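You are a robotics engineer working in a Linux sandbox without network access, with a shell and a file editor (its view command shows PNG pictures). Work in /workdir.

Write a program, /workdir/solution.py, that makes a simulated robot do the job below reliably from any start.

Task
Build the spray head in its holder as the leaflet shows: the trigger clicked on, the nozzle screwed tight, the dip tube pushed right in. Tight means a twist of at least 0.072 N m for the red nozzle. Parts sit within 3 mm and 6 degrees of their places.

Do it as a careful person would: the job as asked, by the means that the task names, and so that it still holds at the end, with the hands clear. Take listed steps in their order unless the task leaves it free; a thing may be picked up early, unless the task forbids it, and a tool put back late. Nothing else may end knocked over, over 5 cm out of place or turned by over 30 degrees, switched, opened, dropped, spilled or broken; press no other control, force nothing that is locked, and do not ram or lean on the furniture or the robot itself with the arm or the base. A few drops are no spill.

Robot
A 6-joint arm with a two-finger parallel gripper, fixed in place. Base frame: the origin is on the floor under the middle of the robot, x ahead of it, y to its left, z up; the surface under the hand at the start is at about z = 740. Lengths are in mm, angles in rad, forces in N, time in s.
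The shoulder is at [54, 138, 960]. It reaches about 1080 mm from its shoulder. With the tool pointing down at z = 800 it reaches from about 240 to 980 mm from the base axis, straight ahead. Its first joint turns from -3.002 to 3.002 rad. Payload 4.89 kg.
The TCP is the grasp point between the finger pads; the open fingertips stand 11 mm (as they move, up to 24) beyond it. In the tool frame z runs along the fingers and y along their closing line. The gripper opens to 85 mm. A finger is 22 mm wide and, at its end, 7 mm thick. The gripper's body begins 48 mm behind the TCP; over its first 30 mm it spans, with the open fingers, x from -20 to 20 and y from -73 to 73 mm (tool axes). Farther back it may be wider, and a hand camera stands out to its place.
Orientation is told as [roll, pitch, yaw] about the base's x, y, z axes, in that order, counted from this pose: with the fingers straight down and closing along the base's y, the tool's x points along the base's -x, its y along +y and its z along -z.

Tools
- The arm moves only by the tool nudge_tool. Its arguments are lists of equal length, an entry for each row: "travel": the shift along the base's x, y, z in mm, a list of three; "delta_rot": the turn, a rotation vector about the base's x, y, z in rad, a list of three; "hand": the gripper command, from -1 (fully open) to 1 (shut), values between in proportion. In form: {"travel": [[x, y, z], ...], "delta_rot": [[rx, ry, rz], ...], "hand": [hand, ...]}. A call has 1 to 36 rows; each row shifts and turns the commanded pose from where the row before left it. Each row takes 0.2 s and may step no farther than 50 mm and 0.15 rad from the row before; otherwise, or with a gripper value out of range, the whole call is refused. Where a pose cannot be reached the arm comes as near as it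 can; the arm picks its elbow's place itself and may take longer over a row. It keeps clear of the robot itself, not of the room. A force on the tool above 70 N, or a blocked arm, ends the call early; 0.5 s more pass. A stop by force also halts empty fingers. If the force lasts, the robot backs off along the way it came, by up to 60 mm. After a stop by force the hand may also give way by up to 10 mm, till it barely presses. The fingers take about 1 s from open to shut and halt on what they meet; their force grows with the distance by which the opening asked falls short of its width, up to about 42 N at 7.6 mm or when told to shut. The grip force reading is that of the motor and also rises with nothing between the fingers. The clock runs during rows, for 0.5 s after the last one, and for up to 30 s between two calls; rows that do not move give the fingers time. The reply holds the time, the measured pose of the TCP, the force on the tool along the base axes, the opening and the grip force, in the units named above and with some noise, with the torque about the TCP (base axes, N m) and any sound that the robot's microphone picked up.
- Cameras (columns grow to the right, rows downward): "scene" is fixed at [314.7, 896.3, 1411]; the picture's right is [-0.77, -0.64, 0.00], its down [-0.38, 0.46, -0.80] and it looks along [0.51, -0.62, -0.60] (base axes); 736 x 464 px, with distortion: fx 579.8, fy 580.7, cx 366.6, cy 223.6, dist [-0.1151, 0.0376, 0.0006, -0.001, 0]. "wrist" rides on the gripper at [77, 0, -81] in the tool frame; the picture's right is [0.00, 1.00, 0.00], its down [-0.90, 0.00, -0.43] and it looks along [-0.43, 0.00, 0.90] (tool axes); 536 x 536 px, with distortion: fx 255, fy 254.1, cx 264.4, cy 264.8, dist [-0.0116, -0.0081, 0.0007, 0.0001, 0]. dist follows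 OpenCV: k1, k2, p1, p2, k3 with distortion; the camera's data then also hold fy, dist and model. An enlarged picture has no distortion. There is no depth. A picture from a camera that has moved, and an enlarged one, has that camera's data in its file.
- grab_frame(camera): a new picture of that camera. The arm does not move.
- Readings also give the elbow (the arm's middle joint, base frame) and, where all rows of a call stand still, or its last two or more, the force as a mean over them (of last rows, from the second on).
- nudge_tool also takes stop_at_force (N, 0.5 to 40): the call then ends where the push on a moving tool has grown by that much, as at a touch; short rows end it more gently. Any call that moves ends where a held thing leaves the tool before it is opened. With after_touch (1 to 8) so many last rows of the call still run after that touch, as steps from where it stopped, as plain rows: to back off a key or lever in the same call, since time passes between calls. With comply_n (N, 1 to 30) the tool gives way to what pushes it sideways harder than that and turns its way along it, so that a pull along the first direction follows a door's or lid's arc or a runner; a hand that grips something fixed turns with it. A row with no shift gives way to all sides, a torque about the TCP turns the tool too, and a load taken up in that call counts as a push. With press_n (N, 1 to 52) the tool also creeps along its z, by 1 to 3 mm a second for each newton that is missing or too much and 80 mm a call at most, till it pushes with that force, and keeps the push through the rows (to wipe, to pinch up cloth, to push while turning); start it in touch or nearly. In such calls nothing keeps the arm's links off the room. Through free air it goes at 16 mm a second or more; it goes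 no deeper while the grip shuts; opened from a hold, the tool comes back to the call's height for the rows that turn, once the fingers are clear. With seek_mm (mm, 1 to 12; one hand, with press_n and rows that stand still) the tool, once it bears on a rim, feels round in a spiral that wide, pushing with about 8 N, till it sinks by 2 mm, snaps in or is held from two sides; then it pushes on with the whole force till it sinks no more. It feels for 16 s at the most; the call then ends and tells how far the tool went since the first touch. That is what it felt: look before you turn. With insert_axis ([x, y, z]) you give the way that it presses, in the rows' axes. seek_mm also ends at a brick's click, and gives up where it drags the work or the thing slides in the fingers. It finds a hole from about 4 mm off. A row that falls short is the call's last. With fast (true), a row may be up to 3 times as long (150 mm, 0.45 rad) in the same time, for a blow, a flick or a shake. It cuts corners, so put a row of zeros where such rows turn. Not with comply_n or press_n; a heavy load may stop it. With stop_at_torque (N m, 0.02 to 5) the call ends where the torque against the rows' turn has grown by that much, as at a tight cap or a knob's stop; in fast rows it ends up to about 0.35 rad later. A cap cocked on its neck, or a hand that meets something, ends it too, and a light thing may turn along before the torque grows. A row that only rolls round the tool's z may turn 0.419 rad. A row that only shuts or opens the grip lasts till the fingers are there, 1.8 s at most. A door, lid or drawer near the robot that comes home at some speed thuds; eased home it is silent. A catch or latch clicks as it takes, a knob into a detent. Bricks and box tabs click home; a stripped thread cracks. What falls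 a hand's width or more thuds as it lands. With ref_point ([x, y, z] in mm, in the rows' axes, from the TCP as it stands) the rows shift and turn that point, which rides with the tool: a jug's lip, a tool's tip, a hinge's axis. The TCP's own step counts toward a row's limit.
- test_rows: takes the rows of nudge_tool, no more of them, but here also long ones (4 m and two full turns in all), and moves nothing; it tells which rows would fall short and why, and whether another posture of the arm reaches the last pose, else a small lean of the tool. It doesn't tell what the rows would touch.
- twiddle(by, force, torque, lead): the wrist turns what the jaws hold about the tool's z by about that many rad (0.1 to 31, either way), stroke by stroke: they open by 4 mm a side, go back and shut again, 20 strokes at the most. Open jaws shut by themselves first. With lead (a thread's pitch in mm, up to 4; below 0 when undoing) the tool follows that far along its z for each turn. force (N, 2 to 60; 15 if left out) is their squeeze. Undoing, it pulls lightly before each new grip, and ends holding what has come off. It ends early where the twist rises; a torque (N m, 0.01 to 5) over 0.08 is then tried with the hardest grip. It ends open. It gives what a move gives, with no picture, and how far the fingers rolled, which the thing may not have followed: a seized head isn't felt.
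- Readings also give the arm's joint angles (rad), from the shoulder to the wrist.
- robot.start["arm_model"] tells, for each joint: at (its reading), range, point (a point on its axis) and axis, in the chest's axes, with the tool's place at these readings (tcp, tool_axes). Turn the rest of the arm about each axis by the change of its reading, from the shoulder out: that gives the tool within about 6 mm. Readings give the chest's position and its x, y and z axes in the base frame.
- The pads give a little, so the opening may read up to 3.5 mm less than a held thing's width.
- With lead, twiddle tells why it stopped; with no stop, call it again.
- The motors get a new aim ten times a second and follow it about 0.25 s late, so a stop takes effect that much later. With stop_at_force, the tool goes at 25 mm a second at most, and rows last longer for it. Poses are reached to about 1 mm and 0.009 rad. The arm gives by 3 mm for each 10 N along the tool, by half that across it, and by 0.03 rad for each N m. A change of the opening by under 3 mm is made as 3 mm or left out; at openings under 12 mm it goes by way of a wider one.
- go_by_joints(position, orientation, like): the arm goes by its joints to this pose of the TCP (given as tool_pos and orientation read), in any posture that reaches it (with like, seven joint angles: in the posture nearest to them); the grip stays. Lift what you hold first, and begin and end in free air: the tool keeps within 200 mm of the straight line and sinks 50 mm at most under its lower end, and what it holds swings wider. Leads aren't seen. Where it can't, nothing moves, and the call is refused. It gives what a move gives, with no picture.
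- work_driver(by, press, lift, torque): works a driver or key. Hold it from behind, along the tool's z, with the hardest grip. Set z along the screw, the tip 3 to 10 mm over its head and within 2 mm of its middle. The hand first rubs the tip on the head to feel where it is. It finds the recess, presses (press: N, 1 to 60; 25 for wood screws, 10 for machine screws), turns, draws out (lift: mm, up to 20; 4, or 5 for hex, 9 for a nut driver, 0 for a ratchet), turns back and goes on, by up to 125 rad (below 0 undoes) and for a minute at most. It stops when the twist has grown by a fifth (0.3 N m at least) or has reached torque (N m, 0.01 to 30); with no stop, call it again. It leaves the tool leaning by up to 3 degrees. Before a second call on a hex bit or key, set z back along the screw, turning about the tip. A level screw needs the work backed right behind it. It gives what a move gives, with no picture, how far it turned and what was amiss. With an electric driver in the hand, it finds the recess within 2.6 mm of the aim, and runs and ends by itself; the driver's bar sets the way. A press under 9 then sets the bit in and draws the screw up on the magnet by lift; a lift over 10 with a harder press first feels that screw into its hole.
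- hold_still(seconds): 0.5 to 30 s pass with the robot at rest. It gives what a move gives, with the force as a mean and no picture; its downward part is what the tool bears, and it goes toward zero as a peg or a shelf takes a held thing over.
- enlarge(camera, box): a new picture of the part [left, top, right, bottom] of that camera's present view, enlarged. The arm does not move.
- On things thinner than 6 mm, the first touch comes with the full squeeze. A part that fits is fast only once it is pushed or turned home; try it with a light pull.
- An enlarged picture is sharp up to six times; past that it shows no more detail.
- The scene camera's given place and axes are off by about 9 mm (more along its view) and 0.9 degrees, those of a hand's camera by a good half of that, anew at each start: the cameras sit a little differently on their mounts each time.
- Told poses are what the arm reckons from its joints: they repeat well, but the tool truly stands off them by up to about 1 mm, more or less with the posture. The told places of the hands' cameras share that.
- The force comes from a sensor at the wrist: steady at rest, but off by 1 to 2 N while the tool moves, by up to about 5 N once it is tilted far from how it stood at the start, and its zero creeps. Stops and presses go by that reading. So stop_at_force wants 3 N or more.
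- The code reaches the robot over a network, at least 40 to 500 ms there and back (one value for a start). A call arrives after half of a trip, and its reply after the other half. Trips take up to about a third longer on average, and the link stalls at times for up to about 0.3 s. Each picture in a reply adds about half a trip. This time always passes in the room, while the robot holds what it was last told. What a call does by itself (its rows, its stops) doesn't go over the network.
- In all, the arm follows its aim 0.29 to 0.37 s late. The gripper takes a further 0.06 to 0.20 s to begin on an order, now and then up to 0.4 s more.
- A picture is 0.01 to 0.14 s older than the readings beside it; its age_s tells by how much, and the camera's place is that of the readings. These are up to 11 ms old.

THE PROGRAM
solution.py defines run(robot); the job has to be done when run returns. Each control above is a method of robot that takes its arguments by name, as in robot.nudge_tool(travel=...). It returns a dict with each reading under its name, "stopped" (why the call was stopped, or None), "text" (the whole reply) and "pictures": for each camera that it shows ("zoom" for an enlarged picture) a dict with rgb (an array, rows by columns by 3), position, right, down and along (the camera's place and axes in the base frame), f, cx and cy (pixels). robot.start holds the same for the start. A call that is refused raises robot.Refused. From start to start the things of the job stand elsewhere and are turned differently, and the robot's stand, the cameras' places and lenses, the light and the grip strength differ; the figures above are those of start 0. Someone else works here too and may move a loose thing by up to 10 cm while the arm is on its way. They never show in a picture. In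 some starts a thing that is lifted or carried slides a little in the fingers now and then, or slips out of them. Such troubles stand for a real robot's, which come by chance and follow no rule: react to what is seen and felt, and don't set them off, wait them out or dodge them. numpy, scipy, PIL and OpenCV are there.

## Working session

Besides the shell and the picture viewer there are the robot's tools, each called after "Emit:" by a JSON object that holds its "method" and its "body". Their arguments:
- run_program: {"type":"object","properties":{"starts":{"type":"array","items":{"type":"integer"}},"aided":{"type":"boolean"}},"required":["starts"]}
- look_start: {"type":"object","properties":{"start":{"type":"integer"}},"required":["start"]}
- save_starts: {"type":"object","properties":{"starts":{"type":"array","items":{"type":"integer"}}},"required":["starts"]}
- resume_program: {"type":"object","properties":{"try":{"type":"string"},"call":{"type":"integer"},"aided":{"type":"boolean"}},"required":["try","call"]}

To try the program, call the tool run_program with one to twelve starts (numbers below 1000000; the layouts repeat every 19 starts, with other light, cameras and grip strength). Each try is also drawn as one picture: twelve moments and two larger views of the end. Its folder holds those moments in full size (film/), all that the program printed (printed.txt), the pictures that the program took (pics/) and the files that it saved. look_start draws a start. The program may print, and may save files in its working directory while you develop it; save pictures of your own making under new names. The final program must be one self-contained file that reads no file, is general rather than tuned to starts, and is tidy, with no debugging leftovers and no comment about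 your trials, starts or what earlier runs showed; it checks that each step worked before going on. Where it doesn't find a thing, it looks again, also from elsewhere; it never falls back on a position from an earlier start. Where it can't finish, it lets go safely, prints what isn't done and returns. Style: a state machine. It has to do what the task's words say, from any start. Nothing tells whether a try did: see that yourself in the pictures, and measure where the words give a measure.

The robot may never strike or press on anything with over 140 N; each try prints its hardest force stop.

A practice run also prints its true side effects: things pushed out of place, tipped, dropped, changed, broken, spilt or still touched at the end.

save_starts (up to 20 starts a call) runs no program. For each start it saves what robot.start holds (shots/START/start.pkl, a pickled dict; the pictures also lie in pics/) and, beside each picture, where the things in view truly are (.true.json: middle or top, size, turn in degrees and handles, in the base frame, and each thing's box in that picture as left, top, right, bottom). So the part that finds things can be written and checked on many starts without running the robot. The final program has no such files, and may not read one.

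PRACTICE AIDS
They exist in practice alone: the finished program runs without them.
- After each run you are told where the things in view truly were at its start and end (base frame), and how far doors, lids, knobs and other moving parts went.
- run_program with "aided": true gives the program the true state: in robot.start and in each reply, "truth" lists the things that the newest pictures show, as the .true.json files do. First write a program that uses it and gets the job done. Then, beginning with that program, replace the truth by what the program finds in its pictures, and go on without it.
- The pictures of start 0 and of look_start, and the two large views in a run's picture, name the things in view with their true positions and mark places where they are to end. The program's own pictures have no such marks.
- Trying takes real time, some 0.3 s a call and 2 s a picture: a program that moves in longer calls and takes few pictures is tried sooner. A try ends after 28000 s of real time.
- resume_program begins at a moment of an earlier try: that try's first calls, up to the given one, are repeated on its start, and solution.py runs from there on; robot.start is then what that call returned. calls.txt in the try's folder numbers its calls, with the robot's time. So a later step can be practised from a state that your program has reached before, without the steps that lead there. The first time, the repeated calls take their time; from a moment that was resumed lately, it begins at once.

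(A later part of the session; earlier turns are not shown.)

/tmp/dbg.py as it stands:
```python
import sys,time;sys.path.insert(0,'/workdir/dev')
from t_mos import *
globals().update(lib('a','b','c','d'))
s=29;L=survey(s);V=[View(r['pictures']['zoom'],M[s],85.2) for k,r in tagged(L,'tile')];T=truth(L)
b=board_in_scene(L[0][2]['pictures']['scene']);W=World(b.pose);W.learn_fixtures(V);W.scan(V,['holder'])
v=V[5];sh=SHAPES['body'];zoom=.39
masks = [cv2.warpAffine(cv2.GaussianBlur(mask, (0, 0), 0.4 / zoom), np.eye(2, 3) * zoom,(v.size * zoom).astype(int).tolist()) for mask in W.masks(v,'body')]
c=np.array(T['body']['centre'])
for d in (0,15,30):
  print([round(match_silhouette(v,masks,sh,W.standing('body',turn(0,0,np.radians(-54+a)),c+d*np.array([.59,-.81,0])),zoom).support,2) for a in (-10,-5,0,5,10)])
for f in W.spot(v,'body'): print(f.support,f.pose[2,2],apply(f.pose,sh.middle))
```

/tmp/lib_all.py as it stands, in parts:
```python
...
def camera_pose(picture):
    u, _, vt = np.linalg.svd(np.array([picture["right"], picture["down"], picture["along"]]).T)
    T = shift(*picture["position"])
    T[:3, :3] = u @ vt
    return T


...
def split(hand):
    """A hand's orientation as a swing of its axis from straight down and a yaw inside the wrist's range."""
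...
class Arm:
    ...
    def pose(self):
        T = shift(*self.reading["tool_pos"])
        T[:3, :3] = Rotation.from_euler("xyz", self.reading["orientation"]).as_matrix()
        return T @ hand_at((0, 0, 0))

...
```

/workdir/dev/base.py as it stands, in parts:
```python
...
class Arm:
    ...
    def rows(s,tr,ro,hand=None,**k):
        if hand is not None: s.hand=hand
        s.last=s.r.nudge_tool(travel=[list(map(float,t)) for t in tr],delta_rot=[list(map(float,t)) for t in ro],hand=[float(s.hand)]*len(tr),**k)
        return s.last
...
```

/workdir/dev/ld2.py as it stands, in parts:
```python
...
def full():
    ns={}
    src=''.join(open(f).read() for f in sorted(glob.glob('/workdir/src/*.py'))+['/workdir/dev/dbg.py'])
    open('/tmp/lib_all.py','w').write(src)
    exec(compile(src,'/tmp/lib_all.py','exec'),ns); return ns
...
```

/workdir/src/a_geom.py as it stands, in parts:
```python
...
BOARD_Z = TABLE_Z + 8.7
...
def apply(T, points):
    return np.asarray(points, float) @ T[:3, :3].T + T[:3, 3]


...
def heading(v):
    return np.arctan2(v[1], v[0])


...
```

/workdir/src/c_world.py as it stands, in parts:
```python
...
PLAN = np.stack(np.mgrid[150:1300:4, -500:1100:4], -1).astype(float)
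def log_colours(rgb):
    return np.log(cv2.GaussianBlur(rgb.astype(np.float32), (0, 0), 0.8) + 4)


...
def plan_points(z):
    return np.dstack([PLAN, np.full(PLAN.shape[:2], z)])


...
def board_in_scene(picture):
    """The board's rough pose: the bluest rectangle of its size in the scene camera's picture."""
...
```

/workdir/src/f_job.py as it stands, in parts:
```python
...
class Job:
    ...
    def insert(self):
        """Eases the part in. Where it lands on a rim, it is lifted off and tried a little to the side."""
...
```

Emit:
{"method": "run_program", "body": {"starts": [212,213,214,215,216,217,218,219,220,221,222,223]}}

```text
start 212: the program ran to its end; ended at 722 s after 359 calls; force stops 0; side effects: none; picture: runs/042_start212/film.png
truly, at the start (base frame, mm): spray head holder middle [590.0, 320.0, 772.0], turned -90.0 degrees; pump body middle [584.0, 638.0, 785.0], turned 101.0 degrees; steel spring middle [718.0, 302.0, 746.0], turned 132.0 degrees; blue piston middle [549.0, 135.0, 761.0], turned 53.0 degrees; orange swirl pin middle [702.0, 252.0, 759.0], turned -17.0 degrees; white dip tube middle [489.0, 179.0, 766.0], turned 82.0 degrees; green trigger middle [495.0, 513.0, 765.0], turned -90.0 degrees; red nozzle middle [725.0, 16.0, 750.0], turned -114.0 degrees; blue work board middle [570.0, 320.0, 755.0], turned -90.0 degrees
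truly, at the end (base frame, mm): spray head holder middle [590.0, 321.0, 772.0], turned -90.0 degrees; pump body middle [590.0, 373.0, 809.0], turned -90.0 degrees; blue piston middle [590.0, 374.0, 819.0], turned 126.0 degrees; white dip tube middle [590.0, 272.0, 789.0], turned -90.0 degrees; green trigger middle [590.0, 366.0, 834.0], turned -90.0 degrees; red nozzle middle [590.0, 398.0, 844.0], turned -85.0 degrees; blue work board middle [570.0, 320.0, 755.0], turned -90.0 degrees; leaflet middle [851.0, 344.0, 873.0], turned -97.0 degrees
setback: the body is not to be seen
done: the spray head is built

start 213: the program ran to its end; ended at 605 s after 308 calls; force stops 0; side effects: none; picture: runs/042_start213/film.png
truly, at the start (base frame, mm): spray head holder middle [620.0, 342.0, 772.0], turned 89.0 degrees; pump body middle [713.0, 656.0, 785.0], turned 51.0 degrees; steel spring middle [587.0, 94.0, 756.0], turned -96.0 degrees; blue piston middle [754.0, 179.0, 761.0], turned 113.0 degrees; orange swirl pin middle [506.0, 288.0, 759.0], turned -90.0 degrees; white dip tube middle [517.0, 158.0, 752.0], turned 175.0 degrees; green trigger middle [593.0, 599.0, 757.0], turned 132.0 degrees; red nozzle middle [722.0, 124.0, 760.0], turned 89.0 degrees
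truly, at the end (base frame, mm): spray head holder middle [620.0, 342.0, 772.0], turned 89.0 degrees; pump body middle [619.0, 289.0, 809.0], turned 89.0 degrees; blue piston middle [619.0, 288.0, 819.0], turned -172.0 degrees; white dip tube middle [621.0, 391.0, 789.0], turned 89.0 degrees; green trigger middle [619.0, 297.0, 834.0], turned 88.0 degrees; red nozzle middle [618.0, 264.0, 844.0], turned 96.0 degrees; blue work board middle [620.0, 370.0, 755.0], turned -90.0 degrees; leaflet middle [925.0, 454.0, 873.0], turned -98.0 degrees
done: the spray head is built

start 214: the program ran to its end; ended at 833 s after 445 calls; force stops 0; side effects: none; picture: runs/042_start214/film.png
truly, at the start (base frame, mm): spray head holder middle [574.0, 315.0, 772.0], turned -61.0 degrees; pump body middle [607.0, 584.0, 785.0], turned -18.0 degrees; steel spring middle [457.0, 68.0, 756.0], turned -154.0 degrees; blue piston middle [481.0, 130.0, 761.0], turned -3.0 degrees; orange swirl pin middle [492.0, 96.0, 759.0], turned 115.0 degrees; white dip tube middle [466.0, 173.0, 752.0], turned -174.0 degrees; green trigger middle [523.0, 514.0, 757.0], turned 165.0 degrees; red nozzle middle [728.0, 58.0, 750.0], turned 89.0 degrees; blue work board middle [565.0, 317.0, 755.0], turned -90.0 degrees; leaflet middle [866.0, 402.0, 873.0], turned -95.0 degrees
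truly, at the end (base frame, mm): spray head holder middle [574.0, 315.0, 772.0], turned -61.0 degrees; pump body middle [548.0, 361.0, 809.0], turned -60.0 degrees; blue piston middle [548.0, 362.0, 819.0], turned -56.0 degrees; white dip tube middle [597.0, 273.0, 789.0], turned -61.0 degrees; green trigger middle [552.0, 355.0, 834.0], turned -60.0 degrees; red nozzle middle [536.0, 383.0, 844.0], turned 144.0 degrees; blue work board middle [565.0, 317.0, 755.0], turned -90.0 degrees; leaflet middle [866.0, 402.0, 873.0], turned -95.0 degrees
setback: the spring has moved
done: the spray head is built

start 215: the program ran to its end; ended at 554 s after 283 calls; force stops 0; side effects: none; picture: runs/042_start215/film.png
truly, at the start (base frame, mm): spray head holder middle [634.0, 350.0, 772.0], turned 36.0 degrees; pump body middle [639.0, 610.0, 785.0], turned 179.0 degrees; steel spring middle [610.0, 44.0, 756.0], turned 6.0 degrees; blue piston middle [741.0, 159.0, 761.0], turned -18.0 degrees; orange swirl pin middle [602.0, 115.0, 759.0], turned -53.0 degrees; white dip tube middle [541.0, 182.0, 754.0], turned -172.0 degrees; green trigger middle [529.0, 554.0, 757.0], turned 81.0 degrees; red nozzle middle [672.0, 70.0, 760.0], turned 20.0 degrees
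truly, at the end (base frame, mm): spray head holder middle [634.0, 350.0, 772.0], turned 36.0 degrees; pump body middle [592.0, 319.0, 809.0], turned 35.0 degrees; blue piston middle [591.0, 318.0, 819.0], turned 2.0 degrees; white dip tube middle [674.0, 379.0, 789.0], turned 36.0 degrees; green trigger middle [598.0, 324.0, 834.0], turned 35.0 degrees; red nozzle middle [572.0, 305.0, 844.0], turned 19.0 degrees; blue work board middle [613.0, 321.0, 755.0], turned -90.0 degrees; leaflet middle [891.0, 269.0, 873.0], turned -84.0 degrees
done: the spray head is built

start 216: the program ran to its end; ended at 654 s after 339 calls; force stops 0; side effects: none; picture: runs/042_start216/film.png
truly, at the start (base frame, mm): spray head holder middle [790.0, 420.0, 772.0], turned -90.0 degrees; pump body middle [851.0, 687.0, 785.0], turned -99.0 degrees; steel spring middle [738.0, 162.0, 756.0], turned 31.0 degrees; blue piston middle [848.0, 198.0, 761.0], turned -54.0 degrees; orange swirl pin middle [861.0, 406.0, 759.0], turned 137.0 degrees; white dip tube middle [660.0, 188.0, 754.0], turned 106.0 degrees; green trigger middle [717.0, 644.0, 757.0], turned -55.0 degrees; red nozzle middle [841.0, 143.0, 760.0], turned 155.0 degrees; blue work board middle [770.0, 420.0, 755.0], turned -90.0 degrees
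truly, at the end (base frame, mm): spray head holder middle [790.0, 421.0, 772.0], turned -90.0 degrees; pump body middle [790.0, 473.0, 809.0], turned -90.0 degrees; blue piston middle [790.0, 474.0, 819.0], turned 25.0 degrees; white dip tube middle [790.0, 372.0, 789.0], turned -90.0 degrees; green trigger middle [790.0, 466.0, 834.0], turned -90.0 degrees; red nozzle middle [790.0, 498.0, 844.0], turned 141.0 degrees; blue work board middle [770.0, 420.0, 755.0], turned -90.0 degrees; leaflet middle [1068.0, 469.0, 873.0], turned -102.0 degrees
setback: the nozzle has moved
done: the spray head is built

start 217: the program ran to its end; ended at 866 s after 384 calls; force stops 0; side effects: none; picture: runs/042_start217/film.png
truly, at the start (base frame, mm): spray head holder middle [699.0, 351.0, 772.0], turned -78.0 degrees; pump body middle [687.0, 553.0, 785.0], turned 6.0 degrees; steel spring middle [615.0, 41.0, 756.0], turned -123.0 degrees; blue piston middle [546.0, 182.0, 761.0], turned 37.0 degrees; orange swirl pin middle [725.0, 88.0, 759.0], turned 81.0 degrees; white dip tube middle [590.0, 138.0, 764.0], turned -90.0 degrees; green trigger middle [631.0, 500.0, 757.0], turned 5.0 degrees; red nozzle middle [834.0, 38.0, 750.0], turned -95.0 degrees
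truly, at the end (base frame, mm): spray head holder middle [699.0, 352.0, 772.0], turned -78.0 degrees; pump body middle [689.0, 403.0, 809.0], turned -78.0 degrees; blue piston middle [689.0, 404.0, 819.0], turned 125.0 degrees; white dip tube middle [710.0, 304.0, 789.0], turned -79.0 degrees; green trigger middle [691.0, 396.0, 834.0], turned -78.0 degrees; red nozzle middle [684.0, 428.0, 844.0], turned -24.0 degrees; blue work board middle [670.0, 320.0, 755.0], turned -90.0 degrees; leaflet middle [929.0, 315.0, 873.0], turned -91.0 degrees
setback: the nozzle has moved
done: the spray head is built

start 218: the program ran to its end; ended at 792 s after 360 calls; force stops 0; side effects: none; picture: runs/042_start218/film.png
truly, at the start (base frame, mm): spray head holder middle [694.0, 381.0, 772.0], turned -79.0 degrees; pump body middle [758.0, 617.0, 785.0], turned 82.0 degrees; steel spring middle [526.0, 58.0, 747.0], turned 177.0 degrees; blue piston middle [791.0, 160.0, 761.0], turned -124.0 degrees; orange swirl pin middle [635.0, 172.0, 759.0], turned 150.0 degrees; white dip tube middle [572.0, 84.0, 765.0], turned 71.0 degrees; green trigger middle [595.0, 513.0, 765.0], turned -90.0 degrees; red nozzle middle [761.0, 47.0, 760.0], turned -113.0 degrees; blue work board middle [670.0, 320.0, 755.0], turned -90.0 degrees
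truly, at the end (base frame, mm): spray head holder middle [694.0, 382.0, 772.0], turned -79.0 degrees; pump body middle [684.0, 433.0, 809.0], turned -78.0 degrees; blue piston middle [684.0, 434.0, 819.0], turned -34.0 degrees; white dip tube middle [704.0, 334.0, 789.0], turned -79.0 degrees; green trigger middle [685.0, 426.0, 834.0], turned -79.0 degrees; red nozzle middle [679.0, 458.0, 844.0], turned -113.0 degrees; blue work board middle [670.0, 320.0, 755.0], turned -90.0 degrees; leaflet middle [959.0, 266.0, 873.0], turned -79.0 degrees
setback: what looked like the spring is something else
setback: the nozzle has moved
done: the spray head is built

start 219: the program ran to its end; ended at 864 s after 427 calls; force stops 0; side effects: none; picture: runs/042_start219/film.png
truly, at the start (base frame, mm): spray head holder middle [534.0, 311.0, 772.0], turned -18.0 degrees; pump body middle [663.0, 537.0, 785.0], turned -54.0 degrees; steel spring middle [438.0, 71.0, 756.0], turned -47.0 degrees; blue piston middle [681.0, 93.0, 761.0], turned -52.0 degrees; orange swirl pin middle [563.0, 175.0, 759.0], turned -161.0 degrees; white dip tube middle [466.0, 139.0, 752.0], turned 147.0 degrees; green trigger middle [495.0, 513.0, 765.0], turned -90.0 degrees; red nozzle middle [697.0, -20.0, 750.0], turned -141.0 degrees
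truly, at the end (base frame, mm): spray head holder middle [534.0, 311.0, 772.0], turned -18.0 degrees; pump body middle [485.0, 328.0, 809.0], turned -18.0 degrees; blue piston middle [483.0, 329.0, 819.0], turned -63.0 degrees; white dip tube middle [580.0, 296.0, 789.0], turned -19.0 degrees; green trigger middle [492.0, 326.0, 834.0], turned -18.0 degrees; red nozzle middle [461.0, 336.0, 844.0], turned -113.0 degrees; blue work board middle [570.0, 320.0, 755.0], turned -90.0 degrees; leaflet middle [873.0, 413.0, 873.0], turned -90.0 degrees
setback: the part has left the fingers
setback: the part has left the fingers
setback: the trigger is not home
setback: the part has left the fingers
done: the spray head is built

start 220: the program ran to its end; ended at 121 s after 80 calls; force stops 0; side effects: none; picture: runs/042_start220/film.png
truly, at the start (base frame, mm): spray head holder middle [637.0, 264.0, 772.0], turned -106.0 degrees; pump body middle [717.0, 513.0, 785.0], turned 84.0 degrees; steel spring middle [595.0, 17.0, 756.0], turned -142.0 degrees; blue piston middle [589.0, 119.0, 761.0], turned -30.0 degrees; orange swirl pin middle [665.0, 54.0, 759.0], turned -133.0 degrees; white dip tube middle [496.0, 163.0, 754.0], turned -109.0 degrees; green trigger middle [576.0, 440.0, 757.0], turned -53.0 degrees; red nozzle middle [763.0, -8.0, 750.0], turned -89.0 degrees; blue work board middle [612.0, 272.0, 755.0], turned -91.0 degrees
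truly, at the end (base frame, mm): spray head holder middle [637.0, 264.0, 772.0], turned -106.0 degrees; pump body middle [717.0, 513.0, 785.0], turned 84.0 degrees; steel spring middle [595.0, 17.0, 756.0], turned -142.0 degrees; blue piston middle [589.0, 119.0, 761.0], turned -30.0 degrees; orange swirl pin middle [665.0, 54.0, 759.0], turned -133.0 degrees; white dip tube middle [496.0, 163.0, 754.0], turned -109.0 degrees; green trigger middle [576.0, 440.0, 757.0], turned -53.0 degrees; red nozzle middle [763.0, -8.0, 750.0], turned -89.0 degrees
setback: there is no place to look from
setback: there is no place to look from
setback: there is no place to look from
setback: there is no place to look from
setback: there is no place to look from
setback: there is no place to look from
setback: there is no place to look from
setback: there is no place to look from
setback: there is no place to look from
setback: there is no place to look from
setback: there is no place to look from
setback: there is no place to look from
setback: there is no place to look from
setback: there is no place to look from
setback: there is no place to look from
not done: body, spring, piston, trigger, pin, nozzle, tube

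start 221: the program ran to its end; ended at 801 s after 434 calls; force stops 0; side effects: none; picture: runs/042_start221/film.png
truly, at the start (base frame, mm): spray head holder middle [711.0, 327.0, 772.0], turned 27.0 degrees; pump body middle [747.0, 625.0, 785.0], turned 166.0 degrees; steel spring middle [614.0, 45.0, 756.0], turned -40.0 degrees; blue piston middle [586.0, 185.0, 761.0], turned 16.0 degrees; orange swirl pin middle [831.0, 162.0, 759.0], turned 61.0 degrees; white dip tube middle [610.0, 130.0, 753.0], turned 8.0 degrees; green trigger middle [645.0, 513.0, 765.0], turned -90.0 degrees; red nozzle middle [880.0, 18.0, 750.0], turned 91.0 degrees
truly, at the end (base frame, mm): spray head holder middle [716.0, 330.0, 772.0], turned 28.0 degrees; pump body middle [670.0, 305.0, 809.0], turned 27.0 degrees; blue piston middle [669.0, 305.0, 819.0], turned 34.0 degrees; white dip tube middle [760.0, 352.0, 789.0], turned 28.0 degrees; green trigger middle [676.0, 309.0, 834.0], turned 27.0 degrees; red nozzle middle [648.0, 294.0, 844.0], turned 14.0 degrees; blue work board middle [720.0, 320.0, 755.0], turned -90.0 degrees; leaflet middle [1026.0, 322.0, 873.0], turned -88.0 degrees
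setback: the trigger has moved
done: the spray head is built

start 222: the program ran to its end; ended at 568 s after 284 calls; force stops 0; side effects: none; picture: runs/042_start222/film.png
truly, at the start (base frame, mm): spray head holder middle [576.0, 338.0, 772.0], turned -95.0 degrees; pump body middle [638.0, 666.0, 785.0], turned 0.0 degrees; steel spring middle [482.0, 95.0, 756.0], turned 60.0 degrees; blue piston middle [652.0, 267.0, 761.0], turned -104.0 degrees; orange swirl pin middle [530.0, 149.0, 759.0], turned -135.0 degrees; white dip tube middle [443.0, 327.0, 753.0], turned -79.0 degrees; green trigger middle [506.0, 594.0, 757.0], turned 129.0 degrees; red nozzle middle [637.0, 95.0, 760.0], turned 48.0 degrees
truly, at the end (base frame, mm): spray head holder middle [577.0, 338.0, 772.0], turned -95.0 degrees; pump body middle [582.0, 391.0, 809.0], turned -94.0 degrees; white dip tube middle [573.0, 289.0, 789.0], turned -95.0 degrees; green trigger middle [581.0, 383.0, 834.0], turned -94.0 degrees; red nozzle middle [583.0, 416.0, 844.0], turned 64.0 degrees; blue work board middle [570.0, 370.0, 755.0], turned -90.0 degrees; leaflet middle [845.0, 457.0, 873.0], turned -89.0 degrees
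done: the spray head is built

start 223: the program ran to its end; ended at 842 s after 432 calls; force stops 0; side effects: none; picture: runs/042_start223/film.png
truly, at the start (base frame, mm): spray head holder middle [672.0, 399.0, 772.0], turned -60.0 degrees; pump body middle [829.0, 559.0, 785.0], turned -37.0 degrees; steel spring middle [863.0, 92.0, 747.0], turned -85.0 degrees; blue piston middle [872.0, 341.0, 747.0], turned 95.0 degrees; orange swirl pin middle [616.0, 140.0, 759.0], turned 170.0 degrees; white dip tube middle [614.0, 251.0, 753.0], turned -2.0 degrees; green trigger middle [641.0, 584.0, 757.0], turned 150.0 degrees; red nozzle middle [821.0, 98.0, 760.0], turned -132.0 degrees; blue work board middle [720.0, 370.0, 755.0], turned -90.0 degrees
truly, at the end (base frame, mm): spray head holder middle [672.0, 399.0, 772.0], turned -60.0 degrees; pump body middle [646.0, 445.0, 809.0], turned -60.0 degrees; blue piston middle [645.0, 446.0, 819.0], turned 12.0 degrees; white dip tube middle [697.0, 357.0, 789.0], turned -60.0 degrees; green trigger middle [650.0, 438.0, 834.0], turned -59.0 degrees; red nozzle middle [633.0, 466.0, 844.0], turned -119.0 degrees; blue work board middle [720.0, 370.0, 755.0], turned -90.0 degrees; leaflet middle [1034.0, 412.0, 873.0], turned -100.0 degrees
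setback: the part has left the fingers
done: the spray head is built
```

```bash
cd /workdir; cut -c1-330 runs/042_start220/debug.txt | head -40; echo; cut -c1-330 runs/042_start212/debug.txt | head -30; python3 dev/rep.py 042
```

```text
[0] STATE calibrate body t=0 cpu=2
[4] calibration 0.938
[4] STATE survey body t=4 cpu=3
[9] setback: there is no place to look from
[9] STATE recover body t=14 cpu=3
[10] STATE find body t=16 cpu=3
[10] STATE survey body t=16 cpu=3
[14] setback: there is no place to look from
[14] STATE recover body t=22 cpu=3
[15] STATE find body t=24 cpu=3
[15] STATE survey body t=24 cpu=3
[19] setback: there is no place to look from
[19] STATE recover body t=30 cpu=3
[20] STATE find body t=31 cpu=3
[20] STATE survey body t=31 cpu=3
[24] setback: there is no place to look from
[24] STATE recover body t=37 cpu=3
[25] STATE find body t=38 cpu=3
[25] STATE survey body t=38 cpu=3
[29] setback: there is no place to look from
[29] STATE recover body t=44 cpu=4
[30] STATE find body t=46 cpu=4
[30] STATE survey body t=46 cpu=4
[34] setback: there is no place to look from
[34] STATE recover body t=52 cpu=4
[35] STATE find body t=54 cpu=4
[35] STATE survey body t=54 cpu=4
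[39] setback: there is no place to look from
[39] STATE recover body t=59 cpu=4
[40] STATE find body t=61 cpu=4
[40] STATE survey body t=61 cpu=4
[44] setback: there is no place to look from
[44] STATE recover body t=67 cpu=4
[45] STATE find body t=69 cpu=4
[45] STATE survey body t=69 cpu=4
[49] setback: there is no place to look from
[49] STATE recover body t=74 cpu=5
[50] STATE find body t=76 cpu=5
[50] STATE survey body t=76 cpu=5
[54] setback: there is no place to look from

[0] STATE calibrate body t=0 cpu=2
[4] calibration 0.905
[4] STATE survey body t=4 cpu=3
[17]   scan holder ['0.88+0.90@[592. 321.]', '0.87+0.50@[592. 321.]', '0.84+0.90@[592. 321.]', '0.82+0.50@[592. 321.]'] 
[17]   scan body [] 
[17]   scan trigger ['0.93+0.80@[497. 514.]', '0.92+0.86@[496. 514.]', '0.88+0.79@[498. 514.]', '0.67+0.54@[496. 495.]', '0.66+0.51@[496. 493.]'] 
[17]   scan tube ['0.69+0.90@[492. 180.]', '0.65+0.89@[492. 180.]', '0.64+0.81@[488. 161.]', '0.63+0.93@[490. 181.]', '0.61+0.75@[492. 189.]'] 
[17]   scan nozzle ['0.88+0.97@[727.  16.]', '0.87+1.00@[726.  16.]', '0.86+0.42@[725.  17.]', '0.86+0.52@[730.  15.]'] 
[17]   scan piston ['0.94+0.90@[551. 136.]', '0.92+0.98@[549. 135.]', '0.73+0.63@[551. 135.]', '0.72+0.56@[548. 135.]'] 
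[17]   scan pin ['0.73+0.74@[704. 253.]', '0.70+0.78@[704. 253.]', '0.66+0.62@[716. 253.]', '0.66+0.47@[718. 251.]', '0.40+0.48@[708. 247.]'] 
[17]   scan spring ['0.55+0.88@[724. 304.]', '0.55+0.88@[724. 305.]', '0.48+0.84@[720. 300.]', '0.25+0.54@[626. 624.]', '0.28+0.49@[382. 280.]'] 
[17] survey {'board': array([572., 321., 759.]), 'leaflet': array([855., 345., 872.]), 'holder': array([592., 321., 772.]), 'trigger': array([496., 514., 765.]), 'tube': array([492., 180., 754.]), 'nozzle': array([726.,  16., 750.]), 'piston': array([549., 135., 760.]), 'pin': array([704., 253., 759.]), 'spring': array([724., 30
[17] setback: the body is not to be seen
[17] STATE recover body t=23 cpu=17
[18] STATE find body t=38 cpu=17
[25] study holder 0.887 [591.43 321.14 748.7 ] x->-89.8 z[-0. -0.  1.] middle [591.43 321.14 771.6 ] 
[25] STATE survey body t=47 cpu=20
[37]   scan body ['0.91+0.82@[586. 640.]', '0.85+0.63@[587. 641.]', '0.80+0.54@[608. 650.]', '0.64+0.58@[611. 644.]', '0.64+0.43@[579. 635.]'] 
[37] survey {'board': array([572., 321., 759.]), 'leaflet': array([855., 345., 872.]), 'holder': array([591., 321., 772.]), 'trigger': array([496., 514., 765.]), 'tube': array([492., 180., 754.]), 'nozzle': array([726.,  16., 750.]), 'piston': array([549., 135., 760.]), 'pin': array([704., 253., 759.]), 'spring': array([724., 30
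[37] STATE find body t=65 cpu=23
[44]   examine ['0.40(0.84/1.0/2)', '0.39(0.84/1.0/2)', '0.20(0.67/1.0/4)', '-0.20(0.38/1.0/-2)', '0.40(0.84/1.0/2)', '-0.39(0.51/1.0/-6)']
[44] study body 0.839 [589.97 614.62 748.7 ] x->101.2 z[-0. -0.  1.] middle [585.11 639.15 784.7 ] 
[44] STATE plan body t=77 cpu=27
[44] plan True 10 6.462 33 [590.55 611.68 792.24] x->-78.8 z[ 0.  0. -1.] 5.994 [-3.   -0.   43.54] x->-180.0 z[ 0.  0. -1.]
[44] STATE pick body t=77 cpu=27
[47] confirm body False 0.77 [-0.83  1.42 -0.  ] 0.002
[47] line up [-0.82  1.42 -0.  ] [ 0. -0.  0.]
[49] confirm body False 0.75 [-0.04  0.19 -0.  ] -0.0
[49] line up [-0.04  0.19 -0.  ] [ 0. -0. -0.]
[53] gripped 24.0 of 24 short 0.0 standoff 63 [-0.4  0.1  0.6] [-0.03, -0.05, 0.01]
== 042_start212 layout 3 calls 355 t 714 | put_downs ['spring', 'nozzle'] | ['done: the spray head is built']
     [17] setback: the body is not to be seen
== 042_start213 layout 4 calls 304 t 598 | put_downs ['tube'] | ['done: the spray head is built']
== 042_start214 layout 5 calls 441 t 825 | put_downs ['spring', 'pin', 'nozzle', 'tube'] | ['done: the spray head is built']
     [104] setback: the spring has moved
== 042_start215 layout 6 calls 279 t 547 | put_downs [] | ['done: the spray head is built']
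== 042_start216 layout 7 calls 335 t 646 | put_downs ['body'] | ['done: the spray head is built']
     [251] setback: the nozzle has moved
== 042_start217 layout 8 calls 380 t 856 | put_downs ['trigger', 'nozzle', 'nozzle'] | ['done: the spray head is built']
     [295] setback: the nozzle has moved
== 042_start218 layout 9 calls 356 t 783 | put_downs ['spring'] | ['done: the spray head is built']
     [68] setback: what looked like the spring is something else
     [272] setback: the nozzle has moved
== 042_start219 layout 10 calls 423 t 856 | put_downs ['spring', 'nozzle'] | ['done: the spray head is built']
     [73] setback: the part has left the fingers
     [128] setback: the part has left the fingers
     [219] setback: the trigger is not home
     [362] setback: the part has left the fingers
== 042_start220 layout 11 calls 79 t 119 | put_downs [] | ['not done: body, spring, piston, trigger, pin, nozzle, tube']
     [9] setback: there is no place to look from
     [14] setback: there is no place to look from
     [19] setback: there is no place to look from
     [24] setback: there is no place to look from
     [29] setback: there is no place to look from
     [34] setback: there is no place to look from
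     [39] setback: there is no place to look from
     [44] setback: there is no place to look from
     [49] setback: there is no place to look from
     [54] setback: there is no place to look from
     [59] setback: there is no place to look from
     [64] setback: there is no place to look from
     [69] setback: there is no place to look from
     [74] setback: there is no place to look from
     [79] setback: there is no place to look from
== 042_start221 layout 12 calls 430 t 794 | put_downs ['trigger', 'trigger', 'nozzle', 'nozzle'] | ['done: the spray head is built']
     [148] setback: the trigger has moved
== 042_start222 layout 13 calls 280 t 561 | put_downs [] | ['done: the spray head is built']
== 042_start223 layout 14 calls 428 t 834 | put_downs ['body', 'spring', 'spring', 'piston', 'piston'] | ['done: the spray head is built']
     [124] setback: the part has left the fingers
```

View /workdir/runs/042_start220/film.png

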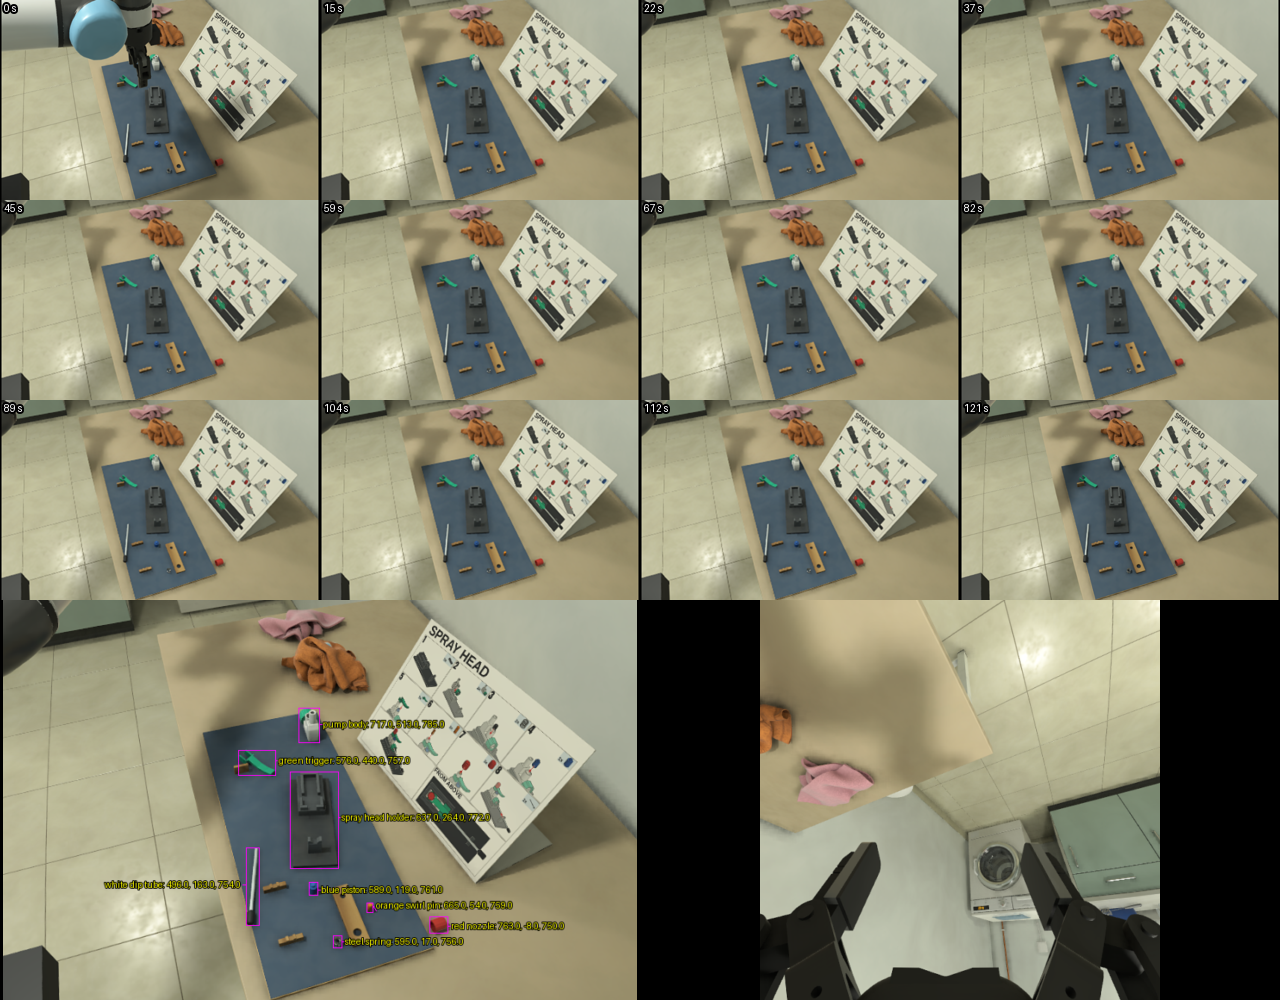

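```bash
cd /workdir; ls runs/042_start220/pics | head -3; cat runs/042_start220/pics/*scene.json | head -c 600; ls dev
```

```text
000_scene.json
000_scene.png
000_wrist.json
{"position": [440.2, -309.3, 1485.8], "right": [0.9447, -0.3279, 0.0], "down": [-0.2424, -0.6984, -0.6734], "along": [0.2208, 0.6362, -0.7393], "f": 574.6, "cx": 366.6, "cy": 223.6, "fy": 575.5, "dist": [-0.1151, 0.0376, 0.0006, -0.001, 0], "model": "radial", "age_s": 0.053}base.py
cal0.py
dbg.py
ds.py
e1.py
e2.py
e3.py
e4.py
e5.py
ed.py
final.py
fit0.py
hook_drop.py
hook_noz.py
ins.py
ld.py
ld2.py
lg.py
m1.py
m2.py
m3.py
m4.py
m5.py
m6.py
mk.py
mkdata.py
mounts.pkl
ov.py
rec.py
rep.py
rp.py
sh.py
show.py
slips.py
src_022
src_032
src_035
src_037
t_cal.py
t_carve.py
t_col.py
t_drop.py
t_exam.py
t_exam2.py
t_hand.py
t_hand2.py
t_he.py
t_insp.py
t_insp2.py
t_mc.py
t_mcd.py
t_mce.py
t_mem.py
t_mos.py
t_plan.py
t_rest.py
t_route.py
t_slide.py
t_spot.py
t_spot2.py
t_tube.py
x1.py
x2.py
x3.py
x4.py
x5.py
```

Emit:
{"method": "save_starts", "body": {"starts": [220,1000,1001,1002,1003,1004,1005,1006,1007,1008,1009,1010,1011,1012,1013,1014,1015,1016,1017,1018]}}

```text
shots/220: start.pkl, pics/000_scene.true.json, pics/000_wrist.true.json
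shots/1000: start.pkl, pics/000_scene.true.json, pics/000_wrist.true.json
shots/1001: start.pkl, pics/000_scene.true.json, pics/000_wrist.true.json
shots/1002: start.pkl, pics/000_scene.true.json, pics/000_wrist.true.json
shots/1003: start.pkl, pics/000_scene.true.json, pics/000_wrist.true.json
shots/1004: start.pkl, pics/000_scene.true.json, pics/000_wrist.true.json
shots/1005: start.pkl, pics/000_scene.true.json, pics/000_wrist.true.json
shots/1006: start.pkl, pics/000_scene.true.json, pics/000_wrist.true.json
shots/1007: start.pkl, pics/000_scene.true.json, pics/000_wrist.true.json
shots/1008: start.pkl, pics/000_scene.true.json, pics/000_wrist.true.json
shots/1009: start.pkl, pics/000_scene.true.json, pics/000_wrist.true.json
shots/1010: start.pkl, pics/000_scene.true.json, pics/000_wrist.true.json
shots/1011: start.pkl, pics/000_scene.true.json, pics/000_wrist.true.json
shots/1012: start.pkl, pics/000_scene.true.json, pics/000_wrist.true.json
shots/1013: start.pkl, pics/000_scene.true.json, pics/000_wrist.true.json
shots/1014: start.pkl, pics/000_scene.true.json, pics/000_wrist.true.json
shots/1015: start.pkl, pics/000_scene.true.json, pics/000_wrist.true.json
shots/1016: start.pkl, pics/000_scene.true.json, pics/000_wrist.true.json
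shots/1017: start.pkl, pics/000_scene.true.json, pics/000_wrist.true.json
shots/1018: start.pkl, pics/000_scene.true.json, pics/000_wrist.true.json
```

```bash
cd /workdir; cat > dev/t_scene.py <<'EOF'
import sys,pickle,json; sys.path.insert(0,'/workdir/dev')
from ld2 import *
ns=full(); globals().update({k:v for k,v in ns.items() if not k.startswith('__')})
def scenes():
    out={}
    for d in sorted(glob.glob('/workdir/runs/*'))+sorted(glob.glob('/workdir/shots/*')):
        s=int(d.split('start')[-1]) if 'runs' in d else int(d.split('/')[-1])
        f=d+'/pics/000_scene.png'
        if s in out or not os.path.exists(f): continue
        p=json.load(open(f[:-3]+'json')); p['rgb']=cv2.imread(f)[...,::-1].copy(); out[s]=p
    return out
def truths():
    B={}
    for d in sorted(glob.glob('/workdir/runs/*/log.pkl')):
        s=int(d.split('start')[-1].split('/')[0])%19
        if s in B: continue
        for x in pickle.load(open(d,'rb')):
            for t in x[2].get('truth') or []:
                if t['name'].endswith('board'): B[s]=(t['centre'][:2],t['yaw']+90)
    return B
if __name__=='__main__':
    S,B=scenes(),truths(); print(len(S),B); R=[]
    for s,p in sorted(S.items()):
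        f=board_in_scene(p); c,y=B[s%19]
        R.append((s,norm(f.pose[:2,3]-c),np.degrees(heading(f.pose[:3,0]))-y,f.support))
    R=np.array(R); print('median',np.median(R,0)); print(R[np.argsort(-R[:,1])[:12]]); print(R[np.argsort(R[:,3])[:8]])
EOF
time python3 dev/t_scene.py
```

```text
Traceback (most recent call last):
  File "/workdir/dev/t_scene.py", line 22, in <module>
    S,B=scenes(),truths(); print(len(S),B); R=[]
                 ~~~~~~^^
  File "/workdir/dev/t_scene.py", line 18, in truths
    for t in x[2].get('truth') or []:
             ~^^^
KeyError: 2

real	0m4.718s
user	0m4.375s
sys	0m0.271s
```

```bash
cd /workdir; sed -i "s#glob.glob('/workdir/runs/\*/log.pkl')#glob.glob('/workdir/runs/0[23]*/log.pkl')#" dev/t_scene.py; time python3 dev/t_scene.py
```

```text
171 {2: ([720.0, 320.0], 0.0), 1: ([620.0, 270.0], 0.0), 3: ([570.0, 320.0], 0.0), 4: ([620.0, 370.0], 0.0), 5: ([565.0, 317.0], 0.0), 6: ([613.0, 321.0], 0.0), 7: ([770.0, 420.0], 0.0), 8: ([670.0, 320.0], 0.0), 9: ([670.0, 320.0], 0.0), 10: ([570.0, 320.0], 0.0), 11: ([612.0, 272.0], -1.0), 12: ([720.0, 320.0], 0.0), 13: ([570.0, 370.0], 0.0), 14: ([720.0, 370.0], 0.0), 15: ([618.0, 354.0], -1.0), 16: ([623.0, 257.0], -3.0), 17: ([720.0, 370.0], 0.0), 18: ([620.0, 320.0], 0.0), 0: ([720.0, 370.0], 0.0)}
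median [85.   14.42  0.    0.72]
[[220.   709.73  -7.     0.63]
 [205.    52.5   -1.     0.72]
 [127.    47.54   0.     0.73]
 [102.    45.61   0.     0.78]
 [ 88.    43.86   0.     0.78]
 [ 57.    42.8    0.     0.77]
 [113.    40.25   0.     0.66]
 [ 80.    38.47   0.     0.46]
 [ 83.    37.95   2.     0.66]
 [ 23.    34.53   0.     0.56]
 [115.    33.11   0.     0.76]
 [  8.    32.98   0.     0.78]]
[[  80.     38.47    0.      0.46]
 [  10.     32.98    0.      0.51]
 [1003.     27.2     1.      0.52]
 [1008.     30.59    0.      0.53]
 [ 129.      8.25   -1.      0.54]
 [  23.     34.53    0.      0.56]
 [ 119.      7.62    0.      0.57]
 [1018.     12.17   -1.      0.57]]
real	1m7.576s
user	1m19.709s
sys	0m4.522s
```

```bash
cd /workdir; cat > /tmp/t4.py <<'EOF'
import sys; sys.path.insert(0,'/workdir/dev')
from t_scene import *
S=scenes(); rows=[]
for s in (220,80,10,1003,205):
    picture=S[s]
    points = apply(inv(camera_pose(picture)), plan_points(BOARD_Z).reshape(-1, 3))
    lens = np.array([[picture["f"], 0, picture["cx"]], [0, picture["fy"], picture["cy"]], [0, 0, 1]])
    pixels = cv2.projectPoints(points, np.zeros(3), np.zeros(3), lens, np.array(picture["dist"]))[0].reshape(PLAN.shape).astype(np.float32)
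    logs = cv2.remap(log_colours(picture["rgb"]), pixels, None, cv2.INTER_LINEAR)
    seen, blueness = logs.all(2), logs[..., 2] - logs[..., 0]
    plan = seen * np.clip((blueness - np.median(blueness[seen]) - 0.25) * 10, -1, 1)
    rgb=cv2.remap(picture['rgb'],pixels,None,cv2.INTER_LINEAR)
    rows.append(np.hstack([cv2.resize(picture['rgb'],(457,288)),rgb,np.dstack([np.uint8(127+127*plan)]*3)]))
cv2.imwrite('/tmp/p.png',np.vstack(rows)[...,::-1])
EOF
python3 /tmp/t4.py
```

```text
(no output)
```

View /tmp/p.png

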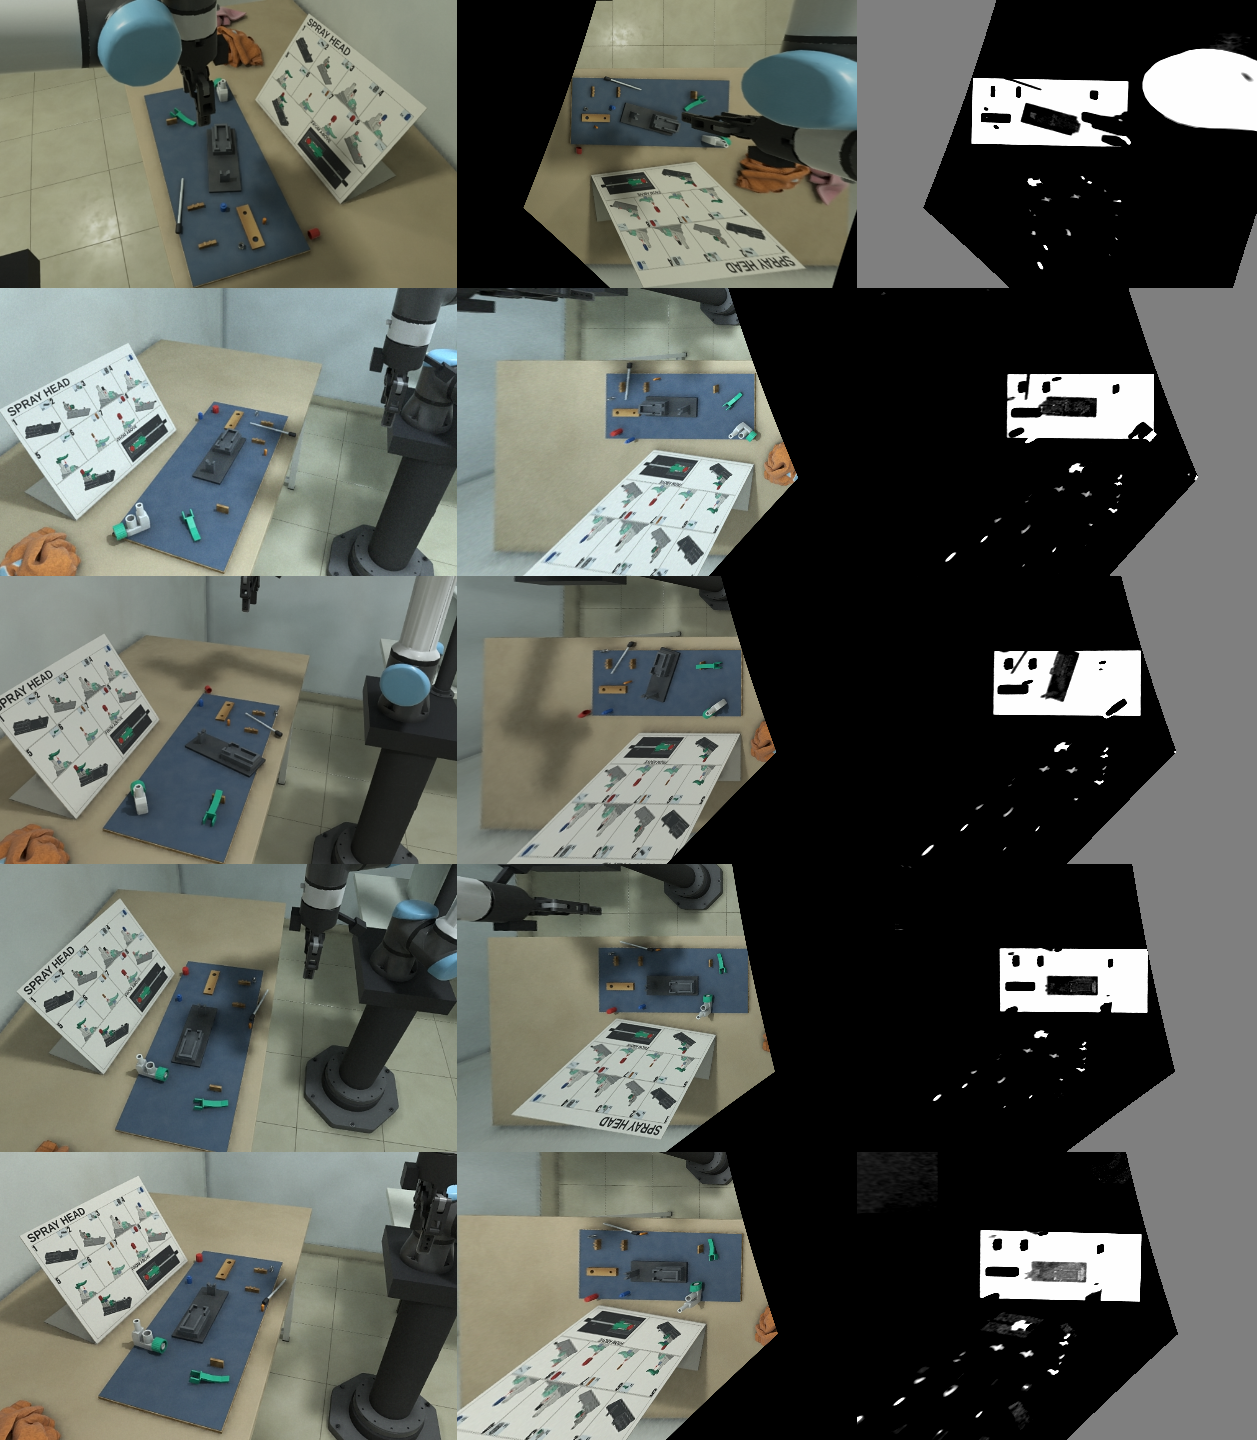

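```bash
cd /workdir; cat > /tmp/t5.py <<'EOF'
import sys; sys.path.insert(0,'/workdir/dev')
from t_scene import *
S,B=scenes(),truths(); I,O=[],[]
for s,picture in S.items():
    points = apply(inv(camera_pose(picture)), plan_points(BOARD_Z).reshape(-1, 3))
    lens = np.array([[picture["f"], 0, picture["cx"]], [0, picture["fy"], picture["cy"]], [0, 0, 1]])
    pixels = cv2.projectPoints(points, np.zeros(3), np.zeros(3), lens, np.array(picture["dist"]))[0].reshape(PLAN.shape).astype(np.float32)
    logs = cv2.remap(log_colours(picture["rgb"]), pixels, None, cv2.INTER_LINEAR)
    seen=logs.all(2); r,g,b=logs.transpose(2,0,1)
    F=np.dstack([b-r,g-(r+b)/2,g]); F-=np.median(F[seen],0)
    d=(abs(PLAN-B[s%19][0])-(134,309)).max(-1); blue=seen&(F[...,0]>0.3)
    I.append(np.r_[s,np.median(F[blue&(d<-20)],0),np.percentile(F[blue&(d<-20)][:,2],90)])
    o=cv2.erode(np.uint8(blue&(d>70)),np.ones((11,11)))>0
    if o.sum()>50: O.append(np.r_[s,np.median(F[o],0),o.sum()])
I,O=np.array(I),np.array(O)
print(np.percentile(I[:,1:],[0,2,50,98,100],axis=0)); print(O)
EOF
python3 /tmp/t5.py
```

```text
[[ 0.4  -0.05 -0.76 -0.5 ]
 [ 0.43 -0.05 -0.73 -0.49]
 [ 0.51 -0.04 -0.46 -0.4 ]
 [ 0.54 -0.03 -0.37 -0.31]
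 [ 0.55 -0.03 -0.32 -0.27]]
[[  31.      0.68    0.04    0.13 1177.  ]
 [  34.      0.62    0.05   -0.23  250.  ]
 [  39.      0.6     0.05   -0.44 2191.  ]
 [  46.      0.63    0.05   -0.42 1087.  ]
 [  47.      0.61    0.05   -0.14  546.  ]
 [  50.      0.6     0.05   -0.46  401.  ]
 [  56.      0.59    0.05   -0.33  737.  ]
 [  57.      0.67    0.03    0.32  396.  ]
 [  58.      0.61    0.05   -0.32  624.  ]
 [  64.      0.66    0.05   -0.29 1951.  ]
 [  68.      0.62    0.06   -0.31   63.  ]
 [  72.      0.67    0.06   -0.42   96.  ]
 [  76.      0.65    0.04   -0.22 1139.  ]
 [  83.      0.71    0.04   -0.04 2385.  ]
 [  82.      0.6     0.06   -0.42  262.  ]
 [ 109.      0.63    0.05   -0.33  125.  ]
 [  92.      0.65    0.06   -0.42   64.  ]
 [  96.      0.6     0.05   -0.36 1733.  ]
 [  98.      0.54    0.06    0.18 1146.  ]
 [ 200.      0.64    0.06   -0.38   62.  ]
 [ 201.      0.59    0.06   -0.35 2876.  ]
 [ 202.      0.61    0.06   -0.41 2153.  ]
 [ 203.      0.6     0.04   -0.24  242.  ]
 [ 210.      0.55    0.04   -0.45  199.  ]
 [ 111.      0.63    0.06   -0.24 2735.  ]
 [ 113.      0.6     0.05   -0.26  481.  ]
 [ 114.      0.62    0.05   -0.39 3702.  ]
 [ 120.      0.66    0.03   -0.24  154.  ]
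 [ 126.      0.51    0.04   -0.42  724.  ]
 [ 131.      0.62    0.05   -0.43   54.  ]
 [ 134.      0.67    0.04   -0.34  110.  ]
 [ 215.      0.6     0.05   -0.42  637.  ]
 [ 217.      0.65    0.05    0.28  406.  ]
 [ 220.      0.55    0.06   -0.35 5756.  ]
 [1001.      0.62    0.04   -0.35  126.  ]
 [1008.      0.59    0.06   -0.38 3926.  ]
 [1011.      0.65    0.06   -0.42  115.  ]
 [  17.      0.62    0.05   -0.39 2847.  ]]
```

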